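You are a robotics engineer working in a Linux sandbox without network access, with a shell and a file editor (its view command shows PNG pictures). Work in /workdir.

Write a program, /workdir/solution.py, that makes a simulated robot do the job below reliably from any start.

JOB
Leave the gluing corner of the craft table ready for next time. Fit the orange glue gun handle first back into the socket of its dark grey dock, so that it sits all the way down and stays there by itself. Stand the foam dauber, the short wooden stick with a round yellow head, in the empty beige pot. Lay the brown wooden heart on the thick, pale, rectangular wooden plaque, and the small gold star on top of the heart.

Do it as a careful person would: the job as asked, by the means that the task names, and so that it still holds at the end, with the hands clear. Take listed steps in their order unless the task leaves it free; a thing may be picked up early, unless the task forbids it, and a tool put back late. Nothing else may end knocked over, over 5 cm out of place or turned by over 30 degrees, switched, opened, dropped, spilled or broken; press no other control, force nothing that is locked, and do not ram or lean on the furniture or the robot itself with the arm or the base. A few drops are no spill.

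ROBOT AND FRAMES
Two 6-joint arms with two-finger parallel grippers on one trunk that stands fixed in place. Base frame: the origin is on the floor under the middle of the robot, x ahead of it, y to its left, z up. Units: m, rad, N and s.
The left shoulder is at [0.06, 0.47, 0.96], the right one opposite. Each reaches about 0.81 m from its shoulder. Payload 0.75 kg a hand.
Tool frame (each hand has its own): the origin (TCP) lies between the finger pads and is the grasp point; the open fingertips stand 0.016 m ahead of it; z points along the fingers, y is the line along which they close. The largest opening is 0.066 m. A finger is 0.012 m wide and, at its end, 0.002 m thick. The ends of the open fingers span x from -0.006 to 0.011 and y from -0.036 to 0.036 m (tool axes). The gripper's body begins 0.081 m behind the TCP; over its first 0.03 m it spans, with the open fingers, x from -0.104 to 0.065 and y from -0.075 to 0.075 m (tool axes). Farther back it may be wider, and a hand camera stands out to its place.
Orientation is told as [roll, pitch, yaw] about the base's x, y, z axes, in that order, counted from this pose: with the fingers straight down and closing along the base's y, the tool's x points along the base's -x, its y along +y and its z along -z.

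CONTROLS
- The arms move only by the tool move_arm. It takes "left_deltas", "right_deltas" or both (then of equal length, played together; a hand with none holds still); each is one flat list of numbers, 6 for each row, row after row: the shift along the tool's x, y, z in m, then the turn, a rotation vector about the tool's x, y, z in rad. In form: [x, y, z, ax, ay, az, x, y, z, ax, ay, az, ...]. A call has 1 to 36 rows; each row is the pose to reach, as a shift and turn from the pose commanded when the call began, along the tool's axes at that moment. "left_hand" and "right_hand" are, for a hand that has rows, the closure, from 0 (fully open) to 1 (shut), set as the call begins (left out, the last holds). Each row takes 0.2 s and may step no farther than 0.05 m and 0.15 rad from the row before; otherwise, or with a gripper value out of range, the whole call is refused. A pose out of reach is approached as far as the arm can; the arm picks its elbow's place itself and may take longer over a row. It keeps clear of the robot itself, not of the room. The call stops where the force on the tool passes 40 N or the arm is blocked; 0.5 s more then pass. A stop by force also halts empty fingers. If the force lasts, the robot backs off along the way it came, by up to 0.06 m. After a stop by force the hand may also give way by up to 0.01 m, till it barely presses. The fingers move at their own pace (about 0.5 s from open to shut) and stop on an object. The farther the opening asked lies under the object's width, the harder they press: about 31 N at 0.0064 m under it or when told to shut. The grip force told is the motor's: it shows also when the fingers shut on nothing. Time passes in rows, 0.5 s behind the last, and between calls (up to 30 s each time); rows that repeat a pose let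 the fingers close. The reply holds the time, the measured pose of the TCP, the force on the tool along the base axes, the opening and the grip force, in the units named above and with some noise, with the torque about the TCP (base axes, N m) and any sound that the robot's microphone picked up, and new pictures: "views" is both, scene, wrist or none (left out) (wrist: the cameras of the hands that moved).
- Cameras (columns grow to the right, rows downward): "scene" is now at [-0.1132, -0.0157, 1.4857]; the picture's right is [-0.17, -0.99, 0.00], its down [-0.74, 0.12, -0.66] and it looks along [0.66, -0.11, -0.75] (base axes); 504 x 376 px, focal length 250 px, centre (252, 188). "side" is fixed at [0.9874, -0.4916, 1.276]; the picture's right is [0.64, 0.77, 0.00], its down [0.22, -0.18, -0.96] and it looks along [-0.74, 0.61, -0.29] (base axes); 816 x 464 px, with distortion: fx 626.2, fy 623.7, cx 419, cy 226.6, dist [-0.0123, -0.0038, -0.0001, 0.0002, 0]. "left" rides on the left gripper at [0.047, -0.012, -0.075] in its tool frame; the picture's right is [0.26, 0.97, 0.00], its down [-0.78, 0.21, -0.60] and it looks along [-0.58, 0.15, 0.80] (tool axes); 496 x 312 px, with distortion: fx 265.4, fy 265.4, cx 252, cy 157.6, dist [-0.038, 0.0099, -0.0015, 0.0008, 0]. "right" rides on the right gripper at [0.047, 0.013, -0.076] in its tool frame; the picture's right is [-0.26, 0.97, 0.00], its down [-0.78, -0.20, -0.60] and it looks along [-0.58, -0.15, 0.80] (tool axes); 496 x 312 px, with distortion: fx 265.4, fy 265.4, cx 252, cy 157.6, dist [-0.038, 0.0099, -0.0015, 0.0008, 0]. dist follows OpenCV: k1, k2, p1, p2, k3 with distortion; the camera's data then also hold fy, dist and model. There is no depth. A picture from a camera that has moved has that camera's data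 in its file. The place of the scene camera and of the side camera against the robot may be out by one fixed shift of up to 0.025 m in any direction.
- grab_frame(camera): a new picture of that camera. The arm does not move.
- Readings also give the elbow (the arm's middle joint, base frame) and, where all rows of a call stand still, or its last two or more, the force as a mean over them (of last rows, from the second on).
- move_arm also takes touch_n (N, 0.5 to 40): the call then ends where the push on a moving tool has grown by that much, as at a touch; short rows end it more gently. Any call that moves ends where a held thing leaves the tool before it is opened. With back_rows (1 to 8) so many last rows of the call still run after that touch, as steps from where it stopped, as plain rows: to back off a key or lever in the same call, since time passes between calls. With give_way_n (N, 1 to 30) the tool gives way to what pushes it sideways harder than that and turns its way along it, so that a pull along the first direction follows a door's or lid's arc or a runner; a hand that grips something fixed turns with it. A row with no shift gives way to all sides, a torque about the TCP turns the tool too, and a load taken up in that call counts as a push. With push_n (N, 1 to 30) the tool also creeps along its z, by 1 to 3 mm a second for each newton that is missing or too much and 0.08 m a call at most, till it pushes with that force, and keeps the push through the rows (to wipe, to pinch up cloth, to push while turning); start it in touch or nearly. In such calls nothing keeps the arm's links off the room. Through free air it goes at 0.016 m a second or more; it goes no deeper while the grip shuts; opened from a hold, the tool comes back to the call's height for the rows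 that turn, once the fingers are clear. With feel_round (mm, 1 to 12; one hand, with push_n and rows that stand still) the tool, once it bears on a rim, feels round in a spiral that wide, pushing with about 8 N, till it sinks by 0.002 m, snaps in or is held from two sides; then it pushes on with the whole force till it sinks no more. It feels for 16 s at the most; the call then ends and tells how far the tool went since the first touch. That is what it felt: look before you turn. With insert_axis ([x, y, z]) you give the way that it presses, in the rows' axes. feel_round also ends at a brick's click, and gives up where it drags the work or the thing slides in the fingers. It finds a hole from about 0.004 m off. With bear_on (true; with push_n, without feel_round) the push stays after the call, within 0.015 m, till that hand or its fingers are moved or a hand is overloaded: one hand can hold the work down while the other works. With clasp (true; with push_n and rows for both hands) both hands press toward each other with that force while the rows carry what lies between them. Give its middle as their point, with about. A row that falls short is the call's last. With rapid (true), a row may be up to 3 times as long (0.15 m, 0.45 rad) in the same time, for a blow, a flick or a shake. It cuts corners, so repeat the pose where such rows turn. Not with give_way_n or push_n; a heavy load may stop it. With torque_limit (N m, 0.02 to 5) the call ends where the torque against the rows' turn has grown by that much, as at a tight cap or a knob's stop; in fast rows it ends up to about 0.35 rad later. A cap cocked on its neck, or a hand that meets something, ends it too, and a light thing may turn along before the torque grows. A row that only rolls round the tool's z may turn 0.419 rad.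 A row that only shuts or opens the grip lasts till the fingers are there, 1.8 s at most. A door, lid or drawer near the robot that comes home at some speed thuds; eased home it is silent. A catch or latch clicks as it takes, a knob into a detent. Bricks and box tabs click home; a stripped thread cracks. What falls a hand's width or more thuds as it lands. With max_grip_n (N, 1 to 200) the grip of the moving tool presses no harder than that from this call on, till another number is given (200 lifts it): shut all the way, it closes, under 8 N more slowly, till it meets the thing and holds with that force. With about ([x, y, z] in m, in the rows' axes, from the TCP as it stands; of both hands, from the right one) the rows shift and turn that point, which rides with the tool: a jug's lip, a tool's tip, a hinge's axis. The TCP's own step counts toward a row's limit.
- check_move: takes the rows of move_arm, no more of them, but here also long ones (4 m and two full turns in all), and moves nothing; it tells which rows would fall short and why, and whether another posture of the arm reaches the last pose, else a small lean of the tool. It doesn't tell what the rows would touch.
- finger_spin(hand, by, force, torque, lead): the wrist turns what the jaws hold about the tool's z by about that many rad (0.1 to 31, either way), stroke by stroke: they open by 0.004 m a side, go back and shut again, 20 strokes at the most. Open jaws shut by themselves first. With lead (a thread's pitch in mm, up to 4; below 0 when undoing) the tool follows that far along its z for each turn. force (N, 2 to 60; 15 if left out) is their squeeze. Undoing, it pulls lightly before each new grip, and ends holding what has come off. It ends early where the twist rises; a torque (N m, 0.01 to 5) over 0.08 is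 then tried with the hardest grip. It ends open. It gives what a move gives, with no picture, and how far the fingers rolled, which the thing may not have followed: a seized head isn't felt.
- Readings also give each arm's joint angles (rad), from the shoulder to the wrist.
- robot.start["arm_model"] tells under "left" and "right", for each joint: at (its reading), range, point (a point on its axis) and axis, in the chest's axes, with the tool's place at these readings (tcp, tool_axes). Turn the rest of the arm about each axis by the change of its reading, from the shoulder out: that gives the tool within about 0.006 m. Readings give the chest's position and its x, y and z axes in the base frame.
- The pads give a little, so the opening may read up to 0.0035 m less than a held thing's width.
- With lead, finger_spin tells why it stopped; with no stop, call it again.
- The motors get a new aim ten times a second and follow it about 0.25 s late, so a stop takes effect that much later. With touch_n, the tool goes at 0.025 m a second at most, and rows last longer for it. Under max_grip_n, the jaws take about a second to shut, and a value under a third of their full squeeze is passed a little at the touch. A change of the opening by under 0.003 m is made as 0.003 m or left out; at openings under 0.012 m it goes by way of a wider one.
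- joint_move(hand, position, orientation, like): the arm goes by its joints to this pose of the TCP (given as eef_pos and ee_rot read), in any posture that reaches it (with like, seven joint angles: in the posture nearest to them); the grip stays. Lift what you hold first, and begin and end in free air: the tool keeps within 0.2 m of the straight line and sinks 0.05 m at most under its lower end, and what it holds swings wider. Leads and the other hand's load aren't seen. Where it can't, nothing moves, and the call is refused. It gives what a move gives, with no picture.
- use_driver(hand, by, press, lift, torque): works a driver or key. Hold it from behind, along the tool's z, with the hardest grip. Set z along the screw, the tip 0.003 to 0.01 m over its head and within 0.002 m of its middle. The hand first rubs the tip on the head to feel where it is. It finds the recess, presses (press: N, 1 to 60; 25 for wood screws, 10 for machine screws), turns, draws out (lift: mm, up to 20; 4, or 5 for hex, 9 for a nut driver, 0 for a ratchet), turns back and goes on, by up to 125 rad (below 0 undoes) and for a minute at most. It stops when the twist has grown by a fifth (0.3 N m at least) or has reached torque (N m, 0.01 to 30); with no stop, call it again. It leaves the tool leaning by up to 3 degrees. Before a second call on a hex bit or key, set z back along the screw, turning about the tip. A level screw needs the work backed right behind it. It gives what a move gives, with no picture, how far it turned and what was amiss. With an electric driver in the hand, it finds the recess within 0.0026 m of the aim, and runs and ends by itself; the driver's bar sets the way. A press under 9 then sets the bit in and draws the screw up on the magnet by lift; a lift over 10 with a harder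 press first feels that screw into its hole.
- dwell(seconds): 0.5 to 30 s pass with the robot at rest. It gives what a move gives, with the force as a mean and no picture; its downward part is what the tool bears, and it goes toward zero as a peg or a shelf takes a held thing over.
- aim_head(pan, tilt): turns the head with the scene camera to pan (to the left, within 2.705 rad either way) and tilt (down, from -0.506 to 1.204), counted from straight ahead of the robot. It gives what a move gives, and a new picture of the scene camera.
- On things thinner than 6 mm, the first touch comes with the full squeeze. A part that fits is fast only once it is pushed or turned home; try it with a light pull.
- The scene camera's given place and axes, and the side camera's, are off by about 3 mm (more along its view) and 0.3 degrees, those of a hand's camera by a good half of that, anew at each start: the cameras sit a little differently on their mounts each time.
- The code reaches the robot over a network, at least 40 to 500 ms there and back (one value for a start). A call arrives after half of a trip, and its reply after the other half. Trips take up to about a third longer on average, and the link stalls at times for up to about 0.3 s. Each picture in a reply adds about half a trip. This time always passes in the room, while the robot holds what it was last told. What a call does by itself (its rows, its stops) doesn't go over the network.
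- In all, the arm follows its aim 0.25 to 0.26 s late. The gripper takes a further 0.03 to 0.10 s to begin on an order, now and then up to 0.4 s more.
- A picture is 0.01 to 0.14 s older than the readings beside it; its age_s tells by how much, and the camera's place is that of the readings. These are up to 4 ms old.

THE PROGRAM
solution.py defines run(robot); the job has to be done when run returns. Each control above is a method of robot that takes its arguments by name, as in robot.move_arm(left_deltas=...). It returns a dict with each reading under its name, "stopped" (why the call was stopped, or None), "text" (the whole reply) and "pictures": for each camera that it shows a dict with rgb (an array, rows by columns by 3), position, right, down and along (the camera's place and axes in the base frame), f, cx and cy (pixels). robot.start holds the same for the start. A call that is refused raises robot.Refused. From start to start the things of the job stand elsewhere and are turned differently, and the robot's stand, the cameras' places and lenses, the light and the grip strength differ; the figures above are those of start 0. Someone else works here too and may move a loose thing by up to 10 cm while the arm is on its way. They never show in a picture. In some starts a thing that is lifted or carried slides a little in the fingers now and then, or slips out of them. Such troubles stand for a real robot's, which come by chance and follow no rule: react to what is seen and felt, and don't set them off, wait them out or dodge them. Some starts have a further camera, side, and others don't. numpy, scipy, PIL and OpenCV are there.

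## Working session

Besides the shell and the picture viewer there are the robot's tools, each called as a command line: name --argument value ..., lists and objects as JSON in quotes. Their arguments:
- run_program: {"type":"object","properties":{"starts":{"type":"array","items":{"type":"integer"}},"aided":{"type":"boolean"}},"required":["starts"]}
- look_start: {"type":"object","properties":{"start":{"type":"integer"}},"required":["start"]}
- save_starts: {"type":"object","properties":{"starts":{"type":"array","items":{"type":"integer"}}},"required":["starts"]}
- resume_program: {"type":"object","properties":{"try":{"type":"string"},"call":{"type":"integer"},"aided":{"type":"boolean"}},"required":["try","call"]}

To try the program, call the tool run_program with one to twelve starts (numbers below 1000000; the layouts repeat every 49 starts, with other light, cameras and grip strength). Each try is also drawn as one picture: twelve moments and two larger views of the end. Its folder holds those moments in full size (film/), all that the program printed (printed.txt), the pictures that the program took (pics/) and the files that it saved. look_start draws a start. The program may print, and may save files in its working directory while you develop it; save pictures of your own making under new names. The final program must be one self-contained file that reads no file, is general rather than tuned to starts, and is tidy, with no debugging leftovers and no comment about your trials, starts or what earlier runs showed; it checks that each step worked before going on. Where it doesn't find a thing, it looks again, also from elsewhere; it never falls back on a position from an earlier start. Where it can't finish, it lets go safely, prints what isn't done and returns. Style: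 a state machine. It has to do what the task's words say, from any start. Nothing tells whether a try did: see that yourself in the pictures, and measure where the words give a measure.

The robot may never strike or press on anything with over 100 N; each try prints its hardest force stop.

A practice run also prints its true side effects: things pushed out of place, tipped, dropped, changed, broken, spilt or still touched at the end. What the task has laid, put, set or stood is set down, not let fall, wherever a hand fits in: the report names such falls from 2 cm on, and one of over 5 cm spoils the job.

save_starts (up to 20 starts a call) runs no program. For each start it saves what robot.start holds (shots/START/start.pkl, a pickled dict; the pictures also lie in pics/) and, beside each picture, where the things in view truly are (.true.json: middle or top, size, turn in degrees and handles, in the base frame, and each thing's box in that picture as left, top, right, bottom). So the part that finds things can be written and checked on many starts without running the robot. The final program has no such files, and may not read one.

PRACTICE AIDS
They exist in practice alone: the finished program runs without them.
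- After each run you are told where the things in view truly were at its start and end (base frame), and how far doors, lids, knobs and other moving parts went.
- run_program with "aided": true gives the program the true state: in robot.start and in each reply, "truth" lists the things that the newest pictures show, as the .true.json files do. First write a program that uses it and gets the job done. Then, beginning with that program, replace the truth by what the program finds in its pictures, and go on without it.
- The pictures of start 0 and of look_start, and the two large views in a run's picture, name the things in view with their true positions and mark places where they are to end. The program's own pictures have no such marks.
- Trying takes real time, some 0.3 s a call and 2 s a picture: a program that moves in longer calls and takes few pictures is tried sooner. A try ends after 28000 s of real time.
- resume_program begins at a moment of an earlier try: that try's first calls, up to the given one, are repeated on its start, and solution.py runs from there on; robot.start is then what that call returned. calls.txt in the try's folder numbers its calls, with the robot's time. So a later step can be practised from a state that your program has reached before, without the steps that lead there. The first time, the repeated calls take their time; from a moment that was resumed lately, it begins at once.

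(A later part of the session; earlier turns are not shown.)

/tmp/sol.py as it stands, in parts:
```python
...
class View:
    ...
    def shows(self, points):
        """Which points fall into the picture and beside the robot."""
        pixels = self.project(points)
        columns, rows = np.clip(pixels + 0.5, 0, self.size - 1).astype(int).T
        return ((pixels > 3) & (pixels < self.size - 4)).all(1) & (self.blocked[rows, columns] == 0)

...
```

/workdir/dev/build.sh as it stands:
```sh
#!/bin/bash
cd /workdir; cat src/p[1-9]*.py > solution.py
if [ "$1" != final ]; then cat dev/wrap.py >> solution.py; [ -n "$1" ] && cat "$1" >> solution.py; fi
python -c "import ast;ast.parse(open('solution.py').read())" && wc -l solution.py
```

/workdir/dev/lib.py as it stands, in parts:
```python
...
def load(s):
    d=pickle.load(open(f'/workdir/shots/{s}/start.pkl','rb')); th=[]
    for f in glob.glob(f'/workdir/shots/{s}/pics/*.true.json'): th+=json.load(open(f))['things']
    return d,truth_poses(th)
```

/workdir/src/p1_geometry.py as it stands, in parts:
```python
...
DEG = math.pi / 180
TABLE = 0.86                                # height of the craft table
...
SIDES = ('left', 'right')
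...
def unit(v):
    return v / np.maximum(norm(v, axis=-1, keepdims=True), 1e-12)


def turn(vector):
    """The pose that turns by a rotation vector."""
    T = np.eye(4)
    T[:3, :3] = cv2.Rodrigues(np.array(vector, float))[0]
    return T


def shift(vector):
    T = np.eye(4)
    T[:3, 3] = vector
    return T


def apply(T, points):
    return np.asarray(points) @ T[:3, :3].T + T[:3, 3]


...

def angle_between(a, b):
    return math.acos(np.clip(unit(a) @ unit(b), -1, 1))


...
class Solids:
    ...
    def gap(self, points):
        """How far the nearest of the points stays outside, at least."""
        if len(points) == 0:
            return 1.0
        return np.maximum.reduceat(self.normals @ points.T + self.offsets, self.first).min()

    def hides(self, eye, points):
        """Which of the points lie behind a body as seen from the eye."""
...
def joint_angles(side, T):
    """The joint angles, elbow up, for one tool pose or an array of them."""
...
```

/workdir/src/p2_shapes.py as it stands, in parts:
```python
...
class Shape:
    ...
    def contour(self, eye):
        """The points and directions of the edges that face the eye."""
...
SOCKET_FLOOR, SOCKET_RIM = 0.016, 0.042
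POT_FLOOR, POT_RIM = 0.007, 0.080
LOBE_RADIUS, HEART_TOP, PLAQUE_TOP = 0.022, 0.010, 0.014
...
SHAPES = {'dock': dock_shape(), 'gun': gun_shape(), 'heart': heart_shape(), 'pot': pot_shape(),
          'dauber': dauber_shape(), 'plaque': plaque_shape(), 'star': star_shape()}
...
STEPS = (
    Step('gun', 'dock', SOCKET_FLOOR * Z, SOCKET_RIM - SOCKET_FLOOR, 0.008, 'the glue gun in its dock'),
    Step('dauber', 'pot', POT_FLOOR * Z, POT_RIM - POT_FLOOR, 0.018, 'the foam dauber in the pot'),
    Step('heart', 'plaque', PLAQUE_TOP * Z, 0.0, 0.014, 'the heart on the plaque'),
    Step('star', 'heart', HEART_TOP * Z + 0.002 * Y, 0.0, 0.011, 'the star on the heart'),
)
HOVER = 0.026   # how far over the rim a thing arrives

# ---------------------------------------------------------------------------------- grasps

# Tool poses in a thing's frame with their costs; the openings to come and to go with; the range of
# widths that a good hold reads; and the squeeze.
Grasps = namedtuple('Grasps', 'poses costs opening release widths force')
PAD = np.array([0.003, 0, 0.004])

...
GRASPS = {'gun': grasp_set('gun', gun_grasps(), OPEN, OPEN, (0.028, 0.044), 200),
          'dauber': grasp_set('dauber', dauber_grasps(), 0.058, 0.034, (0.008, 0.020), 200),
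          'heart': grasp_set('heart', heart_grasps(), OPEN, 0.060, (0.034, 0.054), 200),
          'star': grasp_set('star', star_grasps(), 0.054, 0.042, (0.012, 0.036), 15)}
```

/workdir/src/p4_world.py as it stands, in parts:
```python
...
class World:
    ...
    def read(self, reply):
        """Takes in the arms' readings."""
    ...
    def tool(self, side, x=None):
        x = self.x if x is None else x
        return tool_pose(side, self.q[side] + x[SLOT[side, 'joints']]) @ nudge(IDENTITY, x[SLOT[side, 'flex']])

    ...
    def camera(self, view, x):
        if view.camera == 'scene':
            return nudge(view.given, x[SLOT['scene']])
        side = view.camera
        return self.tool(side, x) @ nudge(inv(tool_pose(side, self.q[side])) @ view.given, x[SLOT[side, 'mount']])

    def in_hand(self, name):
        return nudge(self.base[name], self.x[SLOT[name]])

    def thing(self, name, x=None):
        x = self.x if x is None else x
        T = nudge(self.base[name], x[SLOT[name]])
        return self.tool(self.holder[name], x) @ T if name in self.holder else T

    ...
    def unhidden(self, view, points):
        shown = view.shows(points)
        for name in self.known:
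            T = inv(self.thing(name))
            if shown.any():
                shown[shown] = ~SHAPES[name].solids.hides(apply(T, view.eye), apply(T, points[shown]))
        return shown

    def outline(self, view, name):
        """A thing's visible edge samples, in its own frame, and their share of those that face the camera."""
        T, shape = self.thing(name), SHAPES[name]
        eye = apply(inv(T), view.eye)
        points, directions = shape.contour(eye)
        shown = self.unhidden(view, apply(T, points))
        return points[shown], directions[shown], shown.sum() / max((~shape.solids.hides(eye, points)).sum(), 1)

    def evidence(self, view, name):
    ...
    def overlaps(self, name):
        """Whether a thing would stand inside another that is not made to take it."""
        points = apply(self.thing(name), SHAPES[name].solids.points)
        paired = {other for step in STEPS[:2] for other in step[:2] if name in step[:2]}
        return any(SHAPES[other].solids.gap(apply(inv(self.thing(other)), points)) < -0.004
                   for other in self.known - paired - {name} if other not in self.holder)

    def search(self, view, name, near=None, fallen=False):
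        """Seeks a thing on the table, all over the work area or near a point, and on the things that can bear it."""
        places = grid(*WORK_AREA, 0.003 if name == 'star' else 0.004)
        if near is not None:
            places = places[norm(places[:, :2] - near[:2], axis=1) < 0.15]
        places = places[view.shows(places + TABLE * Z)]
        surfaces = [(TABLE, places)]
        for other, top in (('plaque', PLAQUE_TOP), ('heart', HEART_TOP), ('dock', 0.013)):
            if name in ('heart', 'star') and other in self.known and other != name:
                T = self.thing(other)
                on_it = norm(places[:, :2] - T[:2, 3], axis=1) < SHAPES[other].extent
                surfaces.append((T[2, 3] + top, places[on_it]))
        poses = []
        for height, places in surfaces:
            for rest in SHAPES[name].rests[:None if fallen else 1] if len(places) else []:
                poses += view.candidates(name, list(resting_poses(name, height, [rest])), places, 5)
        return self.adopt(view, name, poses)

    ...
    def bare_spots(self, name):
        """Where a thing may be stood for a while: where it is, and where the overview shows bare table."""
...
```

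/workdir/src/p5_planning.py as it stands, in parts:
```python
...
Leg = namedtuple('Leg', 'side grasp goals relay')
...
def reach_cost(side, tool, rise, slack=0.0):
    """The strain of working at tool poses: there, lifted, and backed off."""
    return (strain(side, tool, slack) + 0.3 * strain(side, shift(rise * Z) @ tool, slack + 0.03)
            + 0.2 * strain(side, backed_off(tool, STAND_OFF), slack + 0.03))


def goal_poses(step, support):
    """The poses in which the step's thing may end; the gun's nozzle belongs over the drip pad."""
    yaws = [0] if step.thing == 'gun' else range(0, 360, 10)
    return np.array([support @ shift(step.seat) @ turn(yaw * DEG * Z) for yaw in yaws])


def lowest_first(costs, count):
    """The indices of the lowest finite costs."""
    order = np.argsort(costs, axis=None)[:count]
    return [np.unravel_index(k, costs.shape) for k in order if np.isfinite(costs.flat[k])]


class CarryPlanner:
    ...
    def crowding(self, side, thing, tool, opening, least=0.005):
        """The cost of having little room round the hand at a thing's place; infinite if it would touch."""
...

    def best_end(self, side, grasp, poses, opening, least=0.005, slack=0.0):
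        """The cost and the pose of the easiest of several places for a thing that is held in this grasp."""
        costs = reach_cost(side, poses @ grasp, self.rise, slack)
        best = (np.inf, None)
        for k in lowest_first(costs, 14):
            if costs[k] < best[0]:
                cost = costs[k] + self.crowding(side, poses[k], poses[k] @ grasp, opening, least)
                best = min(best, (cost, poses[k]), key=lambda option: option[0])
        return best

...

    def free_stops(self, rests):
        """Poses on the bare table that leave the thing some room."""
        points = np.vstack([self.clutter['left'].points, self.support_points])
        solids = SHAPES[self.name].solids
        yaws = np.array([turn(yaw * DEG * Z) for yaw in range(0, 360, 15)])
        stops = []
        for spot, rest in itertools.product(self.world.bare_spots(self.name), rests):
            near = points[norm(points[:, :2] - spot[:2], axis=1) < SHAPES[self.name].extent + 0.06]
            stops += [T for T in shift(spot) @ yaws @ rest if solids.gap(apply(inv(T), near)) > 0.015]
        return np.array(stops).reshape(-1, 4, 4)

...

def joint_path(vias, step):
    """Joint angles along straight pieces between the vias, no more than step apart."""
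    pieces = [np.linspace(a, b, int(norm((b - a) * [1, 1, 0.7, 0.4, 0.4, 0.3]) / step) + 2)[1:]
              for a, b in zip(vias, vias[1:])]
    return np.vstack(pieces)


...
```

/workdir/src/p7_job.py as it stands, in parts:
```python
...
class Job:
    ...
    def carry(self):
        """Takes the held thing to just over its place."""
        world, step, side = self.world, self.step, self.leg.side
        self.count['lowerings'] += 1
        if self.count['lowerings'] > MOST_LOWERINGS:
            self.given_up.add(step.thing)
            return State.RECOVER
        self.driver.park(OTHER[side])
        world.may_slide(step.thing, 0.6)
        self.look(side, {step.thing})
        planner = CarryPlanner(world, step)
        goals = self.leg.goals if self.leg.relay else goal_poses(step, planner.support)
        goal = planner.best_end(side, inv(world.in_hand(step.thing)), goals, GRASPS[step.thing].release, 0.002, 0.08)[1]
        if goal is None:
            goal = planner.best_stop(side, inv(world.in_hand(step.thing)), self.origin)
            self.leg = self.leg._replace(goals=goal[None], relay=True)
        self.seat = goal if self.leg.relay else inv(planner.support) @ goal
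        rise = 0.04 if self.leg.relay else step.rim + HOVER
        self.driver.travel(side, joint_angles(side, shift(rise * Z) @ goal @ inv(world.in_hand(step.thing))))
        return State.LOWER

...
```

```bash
            d=np.reshape(k[h+'_deltas'],(-1,6)); assert len(d)<=36; e=np.diff(np.vstack([np.zeros(6),d]),axis=0); s.rows+=len(d)
            assert norm(e[:,:3],axis=1).max()<.05 and norm(e[:,3:],axis=1).max()<.15,e
            s.st['time']+=.2*len(d)+.5
            s.T[h]=s.T[h]@nudge(IDENTITY,d[-1]); T=s.T[h]
            s.st[h+'_eef_pos']=T[:3,3]; s.st[h+'_ee_rot']=Rotation.from_matrix((T@FINGERS_DOWN)[:3,:3]).as_euler('xyz')
            if h in s.held: s.W[s.held[h][0]]=T@s.held[h][1]
            if h+'_hand' in k:
                w=OPEN*(1-k[h+'_hand']); s.held.pop(h,None)
                if w==0: n=J.step.thing; w=np.mean(GRASPS[n].widths); s.held[h]=(n,inv(T)@s.W[n])
                s.st[h+'_grip_width']=w
        return dict(s.st)
def see(self,view,wanted,fallen=()):
    self.prepare(view); seen=set()
    for n in SHAPES:
        if n not in self.known and view.camera=='scene': self.put(n,R.W[n],NEWLY_FOUND)
    for n in self.known:
        if self.outline(view,n)[2]>.15: seen.add(n)
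    if view.camera=='scene': self.overview=view
    return seen
S._see=see; S.FRICTION[:]=0
def bare(s,name):
    G=grid(*WORK_AREA,.025)+TABLE*Z; L=apply(inv(s.thing('dock')),G)
    return list(G[(L[:,1]<.25)&(L[:,1]>-.1)&(L[:,0]<.29)&(L[:,0]>-.03)])
World.bare_spots=bare
for n in map(int,sys.argv[1:]):
    R=Robot(n); J=Job(R); S._N[0]=0; t=time.time(); S._log('=====',n); J.run(); print(n,'calls',S._N[0],'pics',sum(e[0]=='pic' for e in S._EV),'robot %.0fs cpu %.0fs'%(R.st['time'],time.time()-t)); S._EV.clear()
E
cd /workdir; dev/build.sh; timeout 500 python dev/fake.py 0 1 3; head -150 /tmp/fake/log.txt | cut -c1-170
```

```text
1808 solution.py
The gluing corner is ready.
0 calls 372 pics 150 robot 532s cpu 22s
The gluing corner is ready.
1 calls 341 pics 139 robot 499s cpu 19s
Not done: the heart on the plaque; the star on the heart.
3 calls 365 pics 144 robot 574s cpu 18s
===== 0
SURVEY (0s) 
    1 t4 l to [ 304.6  470.  1195.8] err [-0.  0.  0.] 0.0deg F [ 1 -1  0] w 66.0
    2 t7 r to [ 304.6 -470.  1195.8] err [-0.  0.  0.] 0.0deg F [0 0 0] w 66.0
    4 SEE scene 0.1s |DOC 96 44 88 new [620.  50. 860.] |GUN 99 55 98 new [ 570.  -109.5  860. ] |HEA 99 24 99 new [395. -44. 860.] |POT 96 24 84 new [412. 111. 860.] |DA
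    5 t10 l to [ 428.7  192.6 1075.7] err [ 0. -0.  0.] 0.0deg F [ 1 -1  0] w 66.0
    6 SEE left 0.0s |doc 99 19 46 d0.0,0.0 |hea 99 18 0 d0.0,0.0 |pot 99 19 52 d0.0,0.0 |dau 79 11 15 d0.0,0.0 |pla 62 12 82 d0.0,0.0
    7 t14 l to [ 304.6  470.  1195.8] err [0. 0. 0.] 0.0deg F [ 1 -1  0] w 66.0
    8 t17 r to [ 373.8 -158.2 1077.4] err [0. 0. 0.] 0.0deg F [0 0 0] w 66.0
    9 SEE right 0.0s |doc 90 9 19 d0.0,0.0 |gun 99 20 73 d0.0,0.0 |hea 92 8 6 d0.0,0.0 |dau 22 9 0 d0.0,0.0 |pla 72 19 0 d0.0,0.0 |sta 99 23 93 d0.0,0.0
   10 t20 r to [ 304.6 -470.  1195.8] err [ 0. -0.  0.] 0.0deg F [0 0 0] w 66.0
PLAN (1s) 
  leg gun right relay tilt 38 at [ 12.6   0.6 120. ] roll -24 q [0.56, 0.6, 1.09, 0.32, 0.86, -1.26]
REACH (2s) gun
   12 t25 r to [ 510.7 -137.5 1111.9] err [-0.  0.  0.] 0.0deg F [0 0 0] w 66.0
   13 SEE right 0.0s |doc 63 15 12 d0.0,0.0 |GUN 25 11 33 d0.0,0.0 |pot? 13 3 59 d0.0,0.0 |dau? 11 5 0 d0.0,0.0
   14 t27 r to [ 543.9 -114.5 1037.1] err [-0. -0. -0.] 0.0deg F [0 0 0] w 66.0
   15 SEE right 0.0s |doc 26 9 32 d0.0,0.0 |GUN 36 23 21 d0.0,0.0
   16 t29 r to [ 558.4 -104.5 1004.6] err [ 0. -0.  0.] 0.0deg F [0 0 0] w 66.0
   17 SEE right 0.0s |GUN 45 43 0 d0.0,0.0
   18 t31 r to [566.3 -99.1 987. ] err [0. 0. 0.] 0.0deg F [0 0 0] w 66.0
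   19 t32 r to [569.4 -96.9 980. ] err [ 0. -0. -0.] 0.0deg F [0 0 0] w 66.0
GRIP (2s) gun
   20 fingers right -> 36.0 force 0.1
   21 t36 r to [ 569.4  -96.9 1019.4] err [-0.  0.  0.] 0.0deg F [0 0 0] w 36.0
CARRY (2s) gun
   22 SEE right 0.0s |doc 22 8 4 d0.0,0.0 |GUN 31 33 33 d0.0,0.0
   23 t39 r to [ 436.2   32.  1020. ] err [ 0. -0.  0.] 0.0deg F [0 0 0] w 36.0
LOWER (2s) gun
   25 t44 l to [480.5 169.4 991.5] err [ 0. -0. -0.] 0.0deg F [ 1 -1  0] w 66.0
   26 SEE left 0.0s |doc 66 17 13 d0.0,0.0 |GUN 44 14 42 d0.0,0.0 |hea 33 8 49 d0.0,0.0 |pot 65 16 35 d0.0,0.0 |pla 49 10 99 d0.0,0.0 |sta 99 8 0 d0.0,0.0
   27 SEE right 0.0s |GUN 23 38 33 d0.0,0.0 |pot 15 18 82 d0.0,0.0 |dau 36 11 17 d0.0,0.0
   28 t46 r to [436.2  32.  996. ] err [-0. -0.  0.] 0.0deg F [0 0 0] w 36.0
   29 SEE left 0.0s |doc 66 17 13 d0.0,0.0 |GUN 42 18 14 d0.0,0.0 |hea 33 11 37 d0.0,0.0 |pot 65 16 34 d0.0,0.0 |pla 42 10 99 d0.0,0.0 |sta 99 8 0 d0.0,0.0
   30 SEE right 0.0s |GUN 27 34 33 d0.0,0.0 |pot? 11 14 37 d0.0,0.0 |dau 33 5 0 d0.0,0.0
   31 t48 r to [436.2  32.  987. ] err [-0.  0. -0.] 0.0deg F [0 0 0] w 36.0
   32 SEE left 0.0s |doc 66 17 12 d0.0,0.0 |GUN 44 19 0 d0.0,0.0 |hea 31 7 30 d0.0,0.0 |pot 65 16 33 d0.0,0.0 |pla 37 11 99 d0.0,0.0 |sta 99 7 0 d0.0,0.0
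   33 SEE right 0.0s |GUN 27 32 33 d0.0,0.0 |pot? 13 11 23 d0.0,0.0 |dau 22 11 0 d0.0,0.0
   34 t49 r to [436.2  32.  983. ] err [ 0. -0. -0.] 0.0deg F [0 0 0] w 36.0
   35 t51 r to [436.2  32.  978.5] err [ 0.  0. -0.] 0.0deg F [0 0 0] w 36.0
RELEASE (2s) gun
   36 fingers right -> 66.0 force 0.1
   37 t54 r to [ 425.4   19.3 1009.3] err [0. 0. 0.] 0.0deg F [0 0 0] w 66.0
   38 t56 r to [ 396.1  -15.1 1092.8] err [0. 0. 0.] 0.0deg F [0 0 0] w 66.0
   39 SEE right 0.0s |GUN 30 19 24 d0.0,0.0 |pot 41 19 13 d0.0,0.0 |dau 47 21 88 d0.0,0.0
   40 SEE left 0.0s |doc 66 17 13 d0.0,0.0 |GUN 99 15 0 d0.0,0.0 |hea 35 8 39 d0.0,0.0 |pot 65 16 35 d0.0,0.0 |pla 49 10 99 d0.0,0.0 |sta 99 8 0 d0.0,0.0
PLAN (2s) gun
  leg gun left  tilt 54 at [ 21.9   0.9 116.5] roll 24 q [-0.61, 0.47, 1.47, -1.05, 0.93, -2.09]
REACH (3s) gun
   42 t61 r to [ 304.6 -470.  1195.8] err [ 0.  0. -0.] 0.0deg F [0 0 0] w 66.0
   45 t71 l to [ 469.2  119.1 1099.4] err [-0.  0.  0.] 0.0deg F [ 1 -1  0] w 66.0
   46 SEE left 0.0s |doc 19 17 8 d0.0,0.0 |GUN 95 12 0 d0.0,0.0 |hea 15 28 59 d0.0,0.0 |pot 88 17 0 d0.0,0.0 |dau 96 16 35 d0.0,0.0 |pla 59 24 36 d0.0,0.0 |sta 99 12 0 d0
   47 t73 l to [ 448.9   74.8 1029.8] err [0. 0. 0.] 0.0deg F [ 1 -1  0] w 66.0
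   48 SEE left 0.0s |doc? 10 17 54 d0.0,0.0 |GUN 85 22 33 d0.0,0.0 |pot 78 26 20 d0.0,0.0 |dau 88 7 0 d0.0,0.0 |pla 23 24 19 d0.0,0.0 |sta 54 23 50 d0.0,0.0
   49 t75 l to [440.1  55.5 999.5] err [-0. -0. -0.] 0.0deg F [ 1 -1  0] w 66.0
   50 SEE left 0.0s |GUN 67 21 22 d0.0,0.0 |pot 30 10 0 d0.0,0.0 |dau 67 9 14 d0.0,0.0 |pla 16 21 0 d0.0,0.0
   51 t77 l to [435.3  45.1 983.1] err [-0.  0.  0.] 0.0deg F [ 1 -1  0] w 66.0
   52 t78 l to [433.4  40.9 976.5] err [-0. -0. -0.] 0.0deg F [ 1 -1  0] w 66.0
GRIP (3s) gun
   53 fingers left -> 36.0 force 0.1
   54 t82 l to [ 433.4   40.9 1015.9] err [-0. -0.  0.] 0.0deg F [ 1 -1  0] w 36.0
CARRY (3s) gun
   55 SEE left 0.0s |GUN 25 33 22 d0.0,0.0 |sta 56 13 72 d0.0,0.0
   59 t96 l to [ 598.1   49.1 1044.5] err [-0.  0. -0.] 0.0deg F [ 1 -1  0] w 36.0
LOWER (3s) gun
   61 t101 r to [ 543.5  -86.4 1030.6] err [-0. -0.  0.] 0.0deg F [0 0 0] w 66.0
   62 SEE right 0.0s |DOC 80 16 25 d0.0,0.0 |GUN 43 9 0 d0.0,0.0 |pot 22 18 95 d0.0,0.0
   63 SEE left 0.0s |DOC? 0 0 0 d0.0,0.0 |GUN 25 36 30 d0.0,0.0
   64 t102 l to [ 598.1   49.1 1034.5] err [ 0. -0.  0.] 0.0deg F [ 1 -1  0] w 36.0
   65 SEE right 0.0s |DOC 65 16 25 d0.0,0.0 |GUN 43 9 0 d0.0,0.0 |pot 22 18 95 d0.0,0.0
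   66 SEE left 0.0s |DOC? 0 0 0 d0.0,0.0 |GUN 25 29 31 d0.0,0.0
   67 t104 l to [ 598.1   49.1 1025.5] err [0. 0. 0.] 0.0deg F [ 1 -1  0] w 36.0
   68 SEE right 0.0s |DOC 60 18 32 d0.0,0.0 |GUN 43 14 0 d0.0,0.0 |pot 22 18 95 d0.0,0.0
   69 SEE left 0.0s |DOC? 5 38 59 d0.0,0.0 |GUN 25 40 37 d0.0,0.0
   70 t106 l to [ 598.1   49.1 1006.5] err [ 0. -0. -0.] 0.0deg F [ 1 -1  0] w 36.0
   71 t108 l to [598.1  49.1 991. ] err [0. 0. 0.] 0.0deg F [ 1 -1  0] w 36.0
RELEASE (3s) gun
   72 fingers left -> 66.0 force 0.1
   73 t111 l to [ 582.6   61.8 1019.7] err [-0. -0.  0.] 0.0deg F [ 1 -1  0] w 66.0
   74 t113 l to [ 540.7   96.5 1097.6] err [ 0. -0. -0.] 0.0deg F [ 1 -1  0] w 66.0
   75 SEE left 0.0s |doc 51 14 9 d0.0,0.0 |GUN 75 22 14 d0.0,0.0 |hea 25 27 0 d0.0,0.0 |pla 53 15 76 d0.0,0.0 |sta 99 8 0 d0.0,0.0
   76 SEE right 0.0s |doc 67 16 32 d0.0,0.0 |GUN 72 6 0 d0.0,0.0 |pot 22 18 95 d0.0,0.0
PLAN (3s) gun
  leg dauber left  tilt 10 at [ 1.9  0.  94.4] roll 0 q [-1.03, 0.41, 1.37, 0.18, 1.35, -1.47]
REACH (7s) dauber
   78 t118 r to [ 304.6 -470.  1195.8] err [ 0. -0.  0.] 0.0deg F [0 0 0] w 66.0
   80 t126 l to [ 319.7   77.6 1103.9] err [-0. -0.  0.] 0.0deg F [ 1 -1  0] w 66.0
   81 SEE left 0.0s |doc 19 12 38 d0.0,0.0 |pot 99 15 9 d0.0,0.0 |DAU 35 17 30 d0.0,0.0
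   82 t128 l to [ 326.5   80.5 1019.2] err [ 0. -0.  0.] 0.0deg F [ 1 -1  0] w 58.0
   83 SEE left 0.0s |pot 99 19 14 d0.0,0.0 |DAU 82 24 55 d0.0,0.0
   84 t130 l to [329.5  81.8 982.3] err [0. 0. 0.] 0.0deg F [ 1 -1  0] w 58.0
   85 SEE left 0.0s |hea 22 13 59 d0.0,0.0 |pot 95 24 12 d0.0,0.0 |DAU 87 32 33 d0.0,0.0
   86 t132 l to [331.1  82.5 962.4] err [-0. -0.  0.] 0.0deg F [ 1 -1  0] w 58.0
   87 t133 l to [331.8  82.7 954.4] err [0. 0. 0.] 0.0deg F [ 1 -1  0] w 58.0
GRIP (7s) dauber
   88 fingers left -> 14.0 force 0.1
   89 t137 l to [331.8  82.7 994.4] err [-0.  0. -0.] 0.0deg F [ 1 -1  0] w 14.0
CARRY (7s) dauber
   90 SEE left 0.0s |pot 19 48 59 d0.0,0.0 |DAU 59 32 36 d0.0,0.0
   91 t140 l to [ 413.9  111.2 1060.4] err [0. 0. 0.] 0.0deg F [ 1 -1  0] w 14.0
LOWER (8s) dauber
   93 t145 r to [ 453.2  -40.3 1067.8] err [ 0. -0. -0.] 0.0deg F [0 0 0] w 66.0
   94 SEE right 0.0s |doc 38 16 13 d0.0,0.0 |POT 92 18 49 d0.0,0.0 |DAU 59 15 11 d0.0,0.0
   95 SEE left 0.0s |doc 28 11 9 d0.0,0.0 |POT 29 29 59 d0.0,0.0 |DAU 59 37 36 d0.0,0.0
   96 t146 l to [ 413.9  111.2 1050.4] err [-0.  0.  0.] 0.0deg F [ 1 -1  0] w 14.0
   97 SEE right 0.0s |doc 38 16 13 d0.0,0.0 |POT 82 20 59 d0.0,0.0 |DAU 57 14 11 d0.0,0.0
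   98 SEE left 0.0s |doc 26 5 19 d0.0,0.0 |POT 31 22 59 d0.0,0.0 |DAU 59 34 36 d0.0,0.0
   99 t148 l to [ 413.9  111.2 1041.4] err [-0. -0. -0.] 0.0deg F [ 1 -1  0] w 14.0
  100 SEE right 0.0s |doc 38 16 13 d0.0,0.0 |POT 82 20 64 d0.0,0.0 |DAU 57 12 21 d0.0,0.0
  101 SEE left 0.0s |doc 24 11 18 d0.0,0.0 |POT 38 36 59 d0.0,0.0 |DAU 59 39 36 d0.0,0.0
  102 t150 l to [ 413.9  111.2 1022.4] err [ 0. -0.  0.] 0.0deg F [ 1 -1  0] w 14.0
  103 t152 l to [413.9 111.2 973.4] err [-0. -0. -0.] 0.0deg F [ 1 -1  0] w 14.0
  104 t154 l to [413.9 111.2 959.9] err [ 0. -0. -0.] 0.0deg F [ 1 -1  0] w 14.0
RELEASE (8s) dauber
  105 fingers left -> 34.0 force 0.1
  106 t157 l to [410.9 110.9 994.8] err [-0.  0.  0.] 0.0deg F [ 1 -1  0] w 34.0
  107 t159 l to [ 402.6  110.  1089.4] err [ 0. -0.  0.] 0.0deg F [ 1 -1  0] w 66.0
  108 SEE left 0.0s |doc 56 17 21 d0.0,0.0 |gun 44 17 59 d0.0,0.0 |pot 61 22 68 d0.0,0.0 |DAU 28 24 49 d0.0,0.0
  109 SEE right 0.0s |doc 38 16 13 d0.0,0.0 |pot 92 18 54 d0.0,0.0 |DAU 26 22 95 d0.0,0.0
  111 t164 r to [ 304.6 -470.  1195.8] err [0. 0. 0.] 0.0deg F [0 0 0] w 66.0
  112 t166 l to [ 347.6   74.3 1001.3] err [ 0. -0.  0.] 0.0deg F [ 1 -1  0] w 66.0
  113 SEE left 0.0s |doc 65 15 19 d0.0,0.0 |gun 41 5 0 d0.0,0.0 |hea 39 6 28 d0.0,0.0 |pot 91 25 45 d0.0,0.0 |DAU 26 38 24 d0.0,0.0
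  114 t169 l to [ 384.5  162.4 1012.1] err [ 0.  0. -0.] 0.0deg F [ 1 -1  0] w 66.0
  115 SEE left 0.0s |doc 73 24 19 d0.0,0.0 |pot 92 21 56 d0.0,0.0 |DAU 26 21 59 d0.0,0.0
  117 t175 l to [ 467.3  127.3 1012.5] err [-0.  0.  0.] 0.0deg F [ 1 -1  0] w 66.0
  118 SEE left 0.0s |doc? 12 14 5 d0.0,0.0 |hea 61 11 99 d0.0,0.0 |pot 91 15 47 d0.0,0.0 |DAU 26 29 3 d0.0,0.0
PLAN (9s) dauber
SEARCH (9s) dauber
  120 t181 l to [ 304.6  470.  1195.8] err [-0.  0.  0.] 0.0deg F [ 1 -1  0] w 66.0
  121 SEE scene 0.0s |DOC 89 46 84 d0.0,0.0 |GUN 75 49 33 d0.0,0.0 |HEA 99 24 99 d0.0,0.0 |POT 95 24 83 d0.0,0.0 |DAU 26 27 42 new [412.  111.  865.5] |PLA 99 62 81 d0.0,
  122 t185 l to [ 384.5  162.4 1010.6] err [-0. -0. -0.] 0.0deg F [ 1 -1  0] w 66.0
  123 SEE left 0.0s |doc 73 19 20 d0.0,0.0 |pot 93 18 55 d0.0,0.0 |DAU 26 20 58 d0.0,0.0
  124 t188 l to [347.6  74.3 999.8] err [-0. -0. -0.] 0.0deg F [ 1 -1  0] w 66.0
  125 SEE left 0.0s |doc 65 15 20 d0.0,0.0 |gun 41 10 0 d0.0,0.0 |hea 38 10 28 d0.0,0.0 |pot 91 21 35 d0.0,0.0 |DAU 26 39 24 d0.0,0.0
  127 t193 l to [ 467.3  127.3 1011. ] err [0. 0. 0.] 0.0deg F [ 1 -1  0] w 66.0
  128 SEE left 0.0s |doc? 12 15 6 d0.0,0.0 |hea 59 13 99 d0.0,0.0 |pot 93 15 40 d0.0,0.0 |DAU 26 30 3 d0.0,0.0
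  129 t196 l to [ 366.2   34.8 1023.3] err [-0. -0.  0.] 0.0deg F [ 1 -1  0] w 66.0
  130 SEE left 0.0s |doc 35 6 24 d0.0,0.0 |pot 99 19 13 d0.0,0.0
  131 t198 l to [ 434.2   63.8 1016.3] err [ 0.  0. -0.] 0.0deg F [ 1 -1  0] w 66.0
  132 SEE left 0.0s |doc 39 12 4 d0.0,0.0 |gun? 14 35 0 d0.0,0.0 |pot 59 19 14 d0.0,0.0
  133 t199 l to [ 316.1   54.8 1016.5] err [-0. -0.  0.] 0.0deg F [ 1 -1  0] w 66.0
  134 SEE left 0.0s |pot 44 20 0 d0.0,0.0
  135 t202 l to [ 392.6  -21.4 1015.7] err [ 0.  0. -0.] 0.0deg F [ 1 -1  0] w 66.0
  136 SEE left 0.0s |doc 68 13 45 d0.0,0.0 |hea 84 19 3 d0.0,0.0 |pot 52 10 25 d0.0,0.0 |sta 58 30 29 d0.0,0.0
  137 t203 l to [ 253.2  -21.4 1016. ] err [-0. -0.  0.] 0.0deg F [ 1 -1  0] w 66.0
  138 SEE left 0.0s |doc 59 12 11 d0.0,0.0 |hea 78 10 24 d0.0,0.0 |pot 99 31 19 d0.0,0.0 |pla 43 8 45 d0.0,0.0
  139 t206 l to [421.3 181.4 998.5] err [-0.  0.  0.] 0.0deg F [ 1 -1  0] w 66.0
  140 SEE left 0.0s
  141 t208 l to [309.4 169.8 998.8] err [ 0. -0.  0.] 0.0deg F [ 1 -1  0] w 66.0
  142 SEE left 0.0s |pot? 11 28 59 d0.0,0.0
```

```bash
cd /workdir/src; python - <<'E'
s=open('p4_world.py').read()
s=s.replace('''        """A thing's visible edge samples, in its own frame, and their share of those that face the camera."""
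        T, shape = self.thing(name), SHAPES[name]
        eye = apply(inv(T), view.eye)
        points, directions = shape.contour(eye)
        shown = self.unhidden(view, apply(T, points))
        return points[shown], directions[shown], shown.sum() / max((~shape.solids.hides(eye, points)).sum(), 1)
''','''        """A thing's visible edge samples, in its own frame, and their share of all that could show from there."""
        T, shape = self.thing(name), SHAPES[name]
        eye = apply(inv(T), view.eye)
        points, directions = shape.contour(eye)
        shown, covered = self.unhidden(view, apply(T, points)), shape.solids.hides(eye, points)
        if CONTAINER.get(name) in self.known:
            into = inv(self.thing(CONTAINER[name])) @ T
            if norm(into[:2, 3]) < 0.03:
                covered |= SHAPES[CONTAINER[name]].solids.hides(apply(into, eye), apply(into, points))
        return points[shown], directions[shown], shown.sum() / max((~covered).sum(), 1)
''')
s=s.replace('''        paired = {other for step in STEPS[:2] for other in step[:2] if name in step[:2]}
        return any(SHAPES[other].solids.gap(apply(inv(self.thing(other)), points)) < -0.004
                   for other in self.known - paired - {name} if other not in self.holder)
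''','''        return any(SHAPES[other].solids.gap(apply(inv(self.thing(other)), points)) < -0.004
                   for other in self.known - set(self.holder) - {name, CONTAINER.get(name)} if CONTAINER.get(other) != name)
''')
s=s.replace('''        for other, top in (('plaque', PLAQUE_TOP), ('heart', HEART_TOP), ('dock', 0.013)):
            if name in ('heart', 'star') and other in self.known and other != name:
                T = self.thing(other)
                on_it = norm(places[:, :2] - T[:2, 3], axis=1) < SHAPES[other].extent
                surfaces.append((T[2, 3] + top, places[on_it]))
''','''        for other, height, radius in BEARERS.get(name, ()):
            if other in self.known:
                T = self.thing(other)
                surfaces.append((T[2, 3] + height, places[norm(places[:, :2] - T[:2, 3], axis=1) < radius]))
''')
s=s.replace("places = places[view.shows(places + TABLE * Z)]","places = places[view.shows(places + (TABLE + SHAPES[name].solids.points[:, 2].mean()) * Z)]")
open('p4_world.py','w').write(s)
s=open('p2_shapes.py').read()
s=s.replace('''HOVER = 0.026   # how far over the rim a thing arrives
''','''HOVER = 0.026   # how far over the rim a thing arrives
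CONTAINER = {step.thing: step.support for step in STEPS if step.rim}
# What else than the table a thing may be found on: how high, and how far from that thing's origin.
BEARERS = {'gun': [('dock', SOCKET_FLOOR, 0.012), ('dock', 0.013, 0.15)],
           'dauber': [('pot', POT_FLOOR, 0.012), ('dock', 0.013, 0.15)],
           'heart': [('plaque', PLAQUE_TOP, 0.06), ('dock', 0.013, 0.15)],
           'star': [('heart', HEART_TOP, 0.04), ('plaque', PLAQUE_TOP, 0.07), ('dock', 0.013, 0.15)]}
''')
open('p2_shapes.py','w').write(s)
s=open('p5_planning.py').read()
s=s.replace('''def goal_poses(''','''def swing_cost(side, start, end):
    """The cost of rolling the wrist between two tool poses; a long roll would tip the load."""
    roll = np.abs(joint_angles(side, start)[..., 5] - joint_angles(side, end)[..., 5])
    return np.where(roll < 2.4, 0.15 * roll ** 2, np.inf)


def goal_poses(''')
i=s.index("    def best_end("); j=s.index("    def free_stops(")
s=s[:i]+'''    def best_end(self, side, grasp, poses, opening, start=None, least=0.005, slack=0.0):
        """The cost and the pose of the easiest of several places for a thing that is held in this grasp."""
        costs = reach_cost(side, poses @ grasp, self.rise, slack)
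        if start is not None:
            costs += swing_cost(side, start, poses @ grasp)
        best = (np.inf, None)
        for k in lowest_first(costs, 14):
            if costs[k] < best[0]:
                best = cheaper(best, (costs[k] + self.crowding(side, poses[k], poses[k] @ grasp, opening, least), poses[k]))
        return best

    def plan(self, shunned=()):
        """The next leg, or None; shunned lists hands and grasps that have failed."""
        now, goals = self.world.thing(self.name), goal_poses(self.step, self.support)
        costs = {side: self.grasps.costs.copy() for side in SIDES}
        for side, grasp in shunned:
            costs[side] += 2.0 * (norm(self.grasps.poses[:, :3, :3] - grasp[:3, :3], axis=(1, 2)) < 0.5)
        best = (np.inf, None)
        picks, places = now @ self.grasps.poses, goals[:, None] @ self.grasps.poses
        for side in SIDES:
            pick = costs[side] + reach_cost(side, picks, self.rise)
            place = (reach_cost(side, places, self.rise) + swing_cost(side, picks, places)).min(0)
            for k, in lowest_first(pick + place, 120):
                if pick[k] + place[k] < best[0]:
                    grasp = self.grasps.poses[k]
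                    cost = pick[k] + self.crowding(side, now, picks[k], self.grasps.opening)
                    if cost < best[0]:
                        cost += self.best_end(side, grasp, goals, self.grasps.release, picks[k])[0]
                    best = cheaper(best, (cost, Leg(side, grasp, goals, False)))
        if best[0] > 6:
            best = cheaper(best, self.plan_relay(now, goals, costs))
        self.cost = best[0]
        return best[1]

'''+s[j:]
i=s.index("    def free_stops("); j=s.index("def joint_path(")
s=s[:i]+'''    def free_stops(self):
        """Upright poses on the bare table that leave the thing some room."""
        points, shape = np.vstack([self.clutter['left'].points, self.support_points]), SHAPES[self.name]
        yaws = np.array([turn(yaw * DEG * Z) for yaw in range(0, 360, 15)])
        stops = []
        for spot in self.world.bare_spots(self.name):
            near = points[norm(points[:, :2] - spot[:2], axis=1) < shape.extent + 0.03]
            stops += [T for T in shift(spot) @ yaws if shape.solids.gap((near - T[:3, 3]) @ T[:3, :3]) > 0.015]
        return np.array(stops).reshape(-1, 4, 4)

    def best_stop(self, side, grasp, origin):
        """A place on the table for a held thing that can't go on in this grasp; failing that, where it came from."""
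        stop = self.best_end(side, grasp, self.free_stops(), self.grasps.release, self.world.tool(side))[1]
        return origin if stop is None else stop

    def half_relay(self, ends, opening, costs, stops):
        """Hands and grasps that work at one of the ends, and a table of their costs with each of the stops."""
        options, table = [], []
        for side in SIDES:
            bound = costs[side] + reach_cost(side, ends[:, None] @ self.grasps.poses, self.rise).min(0)
            tried = ((k, *self.best_end(side, self.grasps.poses[k], ends, opening)) for k, in lowest_first(bound, 400))
            for k, cost, end in itertools.islice((option for option in tried if option[1] < np.inf), 40):
                grasp = self.grasps.poses[k]
                swing = swing_cost(side, end @ grasp, stops @ grasp) if len(ends) == 1 else 0
                options.append((side, grasp))
                table.append(costs[side][k] + cost + reach_cost(side, stops @ grasp, HOVER) + swing)
        return options, np.array(table + [np.full(len(stops), np.inf)])

    def plan_relay(self, now, goals, costs):
        """The cost of two legs by way of a stop on the table, and the first of them."""
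        stops, best = self.free_stops(), (np.inf, None)
        halves = (self.half_relay(now[None], self.grasps.opening, costs, stops),
                  self.half_relay(goals, self.grasps.release, costs, stops))
        bound = sum(table.min(0) for _, table in halves)
        for s, in lowest_first(bound, 100):
            if bound[s] >= best[0]:
                break
            chosen = [cheaper(*((table[k, s] + self.crowding(options[k][0], stops[s], stops[s] @ options[k][1],
                                                              self.grasps.opening), options[k])
                                for k, in lowest_first(table[:, s], 4))) for options, table in halves]
            turned = np.array([stops[s] @ turn(yaw * DEG * Z) for yaw in (0, -5, 5)])
            best = cheaper(best, (chosen[0][0] + chosen[1][0], Leg(*chosen[0][1], turned, True)))
        return best


'''+s[j:]
open('p5_planning.py','w').write(s)
s=open('p1_geometry.py').read()
s=s.replace('''def angle_between(a, b):
    return math.acos(np.clip(unit(a) @ unit(b), -1, 1))
''','''def cheaper(*options):
    """Of several pairs of cost and choice, the first with the lowest cost."""
    return min(options, key=lambda option: option[0])
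''')
open('p1_geometry.py','w').write(s)
s=open('p7_job.py').read()
s=s.replace("""        goal = planner.best_end(side, inv(world.in_hand(step.thing)), goals, GRASPS[step.thing].release, 0.002, 0.08)[1]
        if goal is None:
            goal = planner.best_stop(side, inv(world.in_hand(step.thing)), self.origin)
""","""        grasp = inv(world.in_hand(step.thing))
        goal = planner.best_end(side, grasp, goals, planner.grasps.release, world.tool(side), least=0.002, slack=0.08)[1]
        if goal is None:
            goal = planner.best_stop(side, grasp, self.origin)
""").replace("shift(rise * Z) @ goal @ inv(world.in_hand(step.thing))))","shift(rise * Z) @ goal @ grasp))")
open('p7_job.py','w').write(s)
E
cd /workdir; dev/build.sh; timeout 580 python dev/fake.py 0 1 3 2 4 8 10 12 18 22 26 35 38; grep -E "^=====|leg|PRINT|SEARCH" /tmp/fake/log.txt | cut -c1-130 | head -120
```

```text
1818 solution.py
The gluing corner is ready.
0 calls 155 pics 57 robot 212s cpu 12s
Not done: the heart on the plaque; the star on the heart.
1 calls 162 pics 62 robot 240s cpu 11s
Not done: the heart on the plaque; the star on the heart.
3 calls 251 pics 104 robot 357s cpu 22s
The gluing corner is ready.
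2 calls 157 pics 58 robot 211s cpu 10s
The gluing corner is ready.
4 calls 160 pics 58 robot 217s cpu 11s
The gluing corner is ready.
8 calls 151 pics 56 robot 201s cpu 9s
The gluing corner is ready.
10 calls 183 pics 66 robot 250s cpu 12s
Not done: the heart on the plaque; the star on the heart.
12 calls 213 pics 86 robot 312s cpu 25s
The gluing corner is ready.
18 calls 130 pics 46 robot 185s cpu 14s
The gluing corner is ready.
22 calls 152 pics 56 robot 193s cpu 7s
Not done: the heart on the plaque; the star on the heart.
26 calls 171 pics 62 robot 247s cpu 8s
The gluing corner is ready.
35 calls 154 pics 57 robot 210s cpu 7s
Not done: the heart on the plaque; the star on the heart.
38 calls 164 pics 63 robot 241s cpu 13s
===== 0
  leg gun right relay tilt 41 at [  2.3   0.4 120.5] roll -12 q [0.46, 0.67, 0.99, 0.62, 1.06, -1.39]
  leg gun left  tilt 54 at [ 21.9   0.9 116.5] roll 24 q [-1.29, 0.52, 1.37, 0.94, 0.62, 1.39]
  leg dauber left  tilt 10 at [ 1.  -1.7 94.4] roll 0 q [-0.99, 0.32, 1.5, 0.06, 1.15, -0.36]
  leg heart right  tilt 10 at [22.2 19.8 18.7] roll 0 q [0.9, 0.74, 1.05, 0.16, 1.27, -1.12]
  leg star right  tilt 5 at [-0.2  0.3 16.1] roll 0 q [0.68, 0.72, 1.09, 0.06, 1.27, 2.36]
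PRINT The gluing corner is ready.
PRINT 0 calls 155 pics 57 robot 212s cpu 12s
===== 1
  leg gun right relay tilt 38 at [  2.6   0.6 120. ] roll -24 q [0.62, 0.7, 0.91, 0.26, 0.92, -1.16]
  leg gun left  tilt 50 at [ 21.9   0.  116.3] roll 0 q [-1.06, 0.51, 1.35, 0.68, 0.56, 2.24]
  leg dauber left  tilt 20 at [-0.4 -0.7 94.7] roll 0 q [-0.83, 0.4, 1.42, 0.0, 0.98, -0.01]
  leg heart right  tilt 0 at [23.6 21.  17.5] roll 0 q [1.04, 0.69, 1.14, 0.0, 1.31, -2.47]
SEARCH (20s) heart
SEARCH (20s) heart
SEARCH (21s) heart
SEARCH (21s) heart
SEARCH (22s) heart
SEARCH (22s) heart
SEARCH (23s) star
PRINT Not done: the heart on the plaque; the star on the heart.
PRINT 1 calls 162 pics 62 robot 240s cpu 11s
===== 3
SEARCH (23s) gun
  leg gun right  tilt 49 at [  3.   -0.4 118.3] roll -48 q [0.79, 0.62, 1.15, -0.82, 1.61, 0.15]
  leg dauber left  tilt 50 at [-0.7 -2.6 94.2] roll 0 q [-0.89, 0.68, 1.14, 0.44, 0.51, -0.57]
  leg heart right  tilt 5 at [-22.9  20.4  18.2] roll 0 q [0.92, 0.76, 1.01, 0.09, 1.36, -1.39]
SEARCH (26s) heart
SEARCH (30s) heart
SEARCH (33s) heart
SEARCH (36s) heart
SEARCH (39s) heart
SEARCH (42s) heart
SEARCH (45s) heart
SEARCH (45s) star
PRINT Not done: the heart on the plaque; the star on the heart.
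PRINT 3 calls 251 pics 104 robot 357s cpu 22s
===== 2
  leg gun right relay tilt 46 at [  2.3   0.8 120.4] roll -24 q [0.57, 0.66, 1.04, 0.55, 0.8, -1.42]
  leg gun left  tilt 50 at [ 21.9   0.  116.3] roll 0 q [-1.3, 0.63, 1.15, 0.77, 0.78, 2.05]
  leg dauber left  tilt 0 at [ 1.5 -2.6 94. ] roll 0 q [-0.91, 0.24, 1.61, -0.0, 1.29, 1.89]
  leg heart right  tilt 25 at [19.9 17.9 19.5] roll 0 q [0.91, 0.8, 0.99, 0.31, 1.02, -0.78]
  leg star right  tilt 25 at [-0. -6. 18.] roll 0 q [0.7, 0.82, 0.96, 0.26, 1.0, -0.64]
PRINT The gluing corner is ready.
PRINT 2 calls 157 pics 58 robot 211s cpu 10s
===== 4
  leg gun right relay tilt 54 at [ -8.1   0.9 120.7] roll -24 q [0.58, 0.75, 0.95, 0.79, 0.78, -1.58]
  leg gun left  tilt 41 at [  7.7  -0.4 120.5] roll -12 q [-1.05, 0.5, 1.29, -0.07, 0.63, -0.22]
SEARCH (58s) dauber
  leg dauber left  tilt 10 at [ 1.7  1.  94.4] roll 0 q [-0.73, 0.41, 1.36, 0.05, 1.2, -0.31]
  leg heart right  tilt 10 at [24.9 22.1 17.6] roll 0 q [0.98, 0.79, 0.96, 0.12, 1.26, 2.4]
  leg star left  tilt 25 at [ 5.7 -1.9 18. ] roll 0 q [-0.78, 0.78, 1.04, -0.04, 0.89, 0.09]
PRINT The gluing corner is ready.
PRINT 4 calls 160 pics 58 robot 217s cpu 11s
===== 8
  leg gun right relay tilt 41 at [  2.3   0.4 120.5] roll -12 q [0.46, 0.67, 0.99, 0.62, 1.06, -1.39]
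  leg gun left  tilt 61 at [ 28.5  -0.5 121.1] roll -12 q [-1.28, 0.74, 1.05, 0.96, 0.59, -1.4]
  leg dauber left  tilt 20 at [-0.7  0.4 94.7] roll 0 q [-1.01, 0.28, 1.59, 0.09, 0.93, -0.27]
  leg heart right  tilt 5 at [19.2 17.3 18.2] roll -0 q [0.9, 0.65, 1.21, 0.01, 1.19, -0.14]
  leg star right  tilt 5 at [ 0.2  0.3 16.1] roll 0 q [0.62, 0.68, 1.16, 0.08, 1.33, 1.18]
PRINT The gluing corner is ready.
PRINT 8 calls 151 pics 56 robot 201s cpu 9s
===== 10
  leg gun right relay tilt 46 at [  2.3   0.8 120.4] roll -24 q [0.57, 0.66, 1.04, 0.55, 0.8, -1.42]
  leg gun left  tilt 51 at [ 11.9   0.5 116.4] roll 12 q [-1.26, 0.37, 1.6, 0.97, 0.69, 1.5]
  leg dauber left  tilt 0 at [ 1.5 -2.6 94. ] roll 0 q [-0.98, 0.39, 1.38, -0.0, 1.37, 0.63]
  leg heart left relay tilt 30 at [-19.1  17.2  19.5] roll 0 q [-0.95, 0.85, 0.92, 0.49, 1.57, -1.98]
  leg heart right  tilt 0 at [23.6 21.  17.5] roll 0 q [0.99, 0.66, 1.19, -0.0, 1.29, 2.38]
  leg star right  tilt 5 at [-2.  -0.7 16.7] roll 0 q [0.72, 0.69, 1.14, 0.02, 1.22, -0.25]
PRINT The gluing corner is ready.
PRINT 10 calls 183 pics 66 robot 250s cpu 12s
===== 12
SEARCH (88s) gun
  leg gun right  tilt 49 at [  3.   -0.4 118.3] roll -48 q [0.79, 0.62, 1.15, -0.82, 1.61, 0.15]
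  leg dauber left  tilt 60 at [ 3.2  1.8 93.6] roll 0 q [-0.96, 0.74, 1.12, 1.1, 0.68, -1.39]
  leg heart right  tilt 15 at [21.4 19.2 19.1] roll 0 q [0.88, 0.79, 0.97, -0.15, 1.16, 0.61]
SEARCH (90s) heart
SEARCH (94s) heart
SEARCH (97s) heart
SEARCH (101s) heart
SEARCH (104s) heart
SEARCH (108s) heart
SEARCH (112s) heart
SEARCH (112s) star
PRINT Not done: the heart on the plaque; the star on the heart.
PRINT 12 calls 213 pics 86 robot 312s cpu 25s
===== 18
SEARCH (113s) gun
  leg gun left  tilt 46 at [ 17.7   0.8 120.4] roll 24 q [-0.57, 0.67, 1.03, -0.55, 0.8, 1.41]
SEARCH (114s) dauber
  leg dauber left  tilt 0 at [-1.5 -2.6 94. ] roll 0 q [-0.75, 0.23, 1.63, -0.0, 1.28, 0.45]
  leg heart left  tilt 5 at [-19.2  17.3  18.2] roll -0 q [-0.77, 0.5, 1.47, -0.09, 1.15, 1.35]
  leg star right  tilt 20 at [ 0.   2.2 15.6] roll 0 q [0.89, 0.82, 0.94, -0.28, 1.15, -2.21]
PRINT The gluing corner is ready.
PRINT 18 calls 130 pics 46 robot 185s cpu 14s
===== 22
  leg gun right relay tilt 52 at [  2.3   1.1 120.2] roll -36 q [0.55, 0.76, 0.92, 0.53, 0.68, -1.54]
  leg gun left  tilt 51 at [ 38.1  -0.5 120.8] roll -12 q [-0.54, 0.77, 0.88, -0.85, 1.1, 1.01]
  leg dauber left  tilt 30 at [-0.3 -0.3 94.7] roll 0 q [-0.86, 0.53, 1.24, 0.31, 0.93, -0.65]
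  leg heart right  tilt 5 at [-19.2  17.3  18.2] roll -0 q [0.99, 0.77, 0.99, -0.03, 1.3, 0.34]
  leg star right  tilt 15 at [ 3.8 -1.2 17.6] roll 0 q [0.53, 0.82, 0.92, -0.1, 1.16, 0.4]
PRINT The gluing corner is ready.
PRINT 22 calls 152 pics 56 robot 193s cpu 7s
===== 26
  leg gun right relay tilt 46 at [  2.6   0.9 119.8] roll -36 q [0.52, 0.66, 1.05, 0.29, 0.67, -1.38]
  leg gun left  tilt 70 at [ 39.   -0.6 121.4] roll -12 q [-1.26, 0.35, 1.84, 1.7, 0.78, -2.33]
  leg dauber left  tilt 30 at [-0.3 -0.3 94.7] roll 0 q [-0.78, 0.61, 1.12, -0.11, 0.9, 0.21]
  leg heart right  tilt 15 at [-21.4  19.2  19.1] roll 0 q [0.8, 0.79, 0.97, 0.08, 1.13, -0.32]
SEARCH (138s) heart
SEARCH (139s) heart
SEARCH (139s) heart
SEARCH (140s) heart
SEARCH (140s) heart
SEARCH (140s) heart
SEARCH (141s) star
PRINT Not done: the heart on the plaque; the star on the heart.
PRINT 26 calls 171 pics 62 robot 247s cpu 8s
===== 35
  leg gun right relay tilt 41 at [  2.8   0.6 119.4] roll -36 q [0.58, 0.69, 0.95, -0.02, 0.79, -1.1]
  leg gun left  tilt 70 at [ 41.    0.6 115.8] roll 12 q [-1.25, 0.29, 1.95, 1.77, 0.78, 0.73]
```

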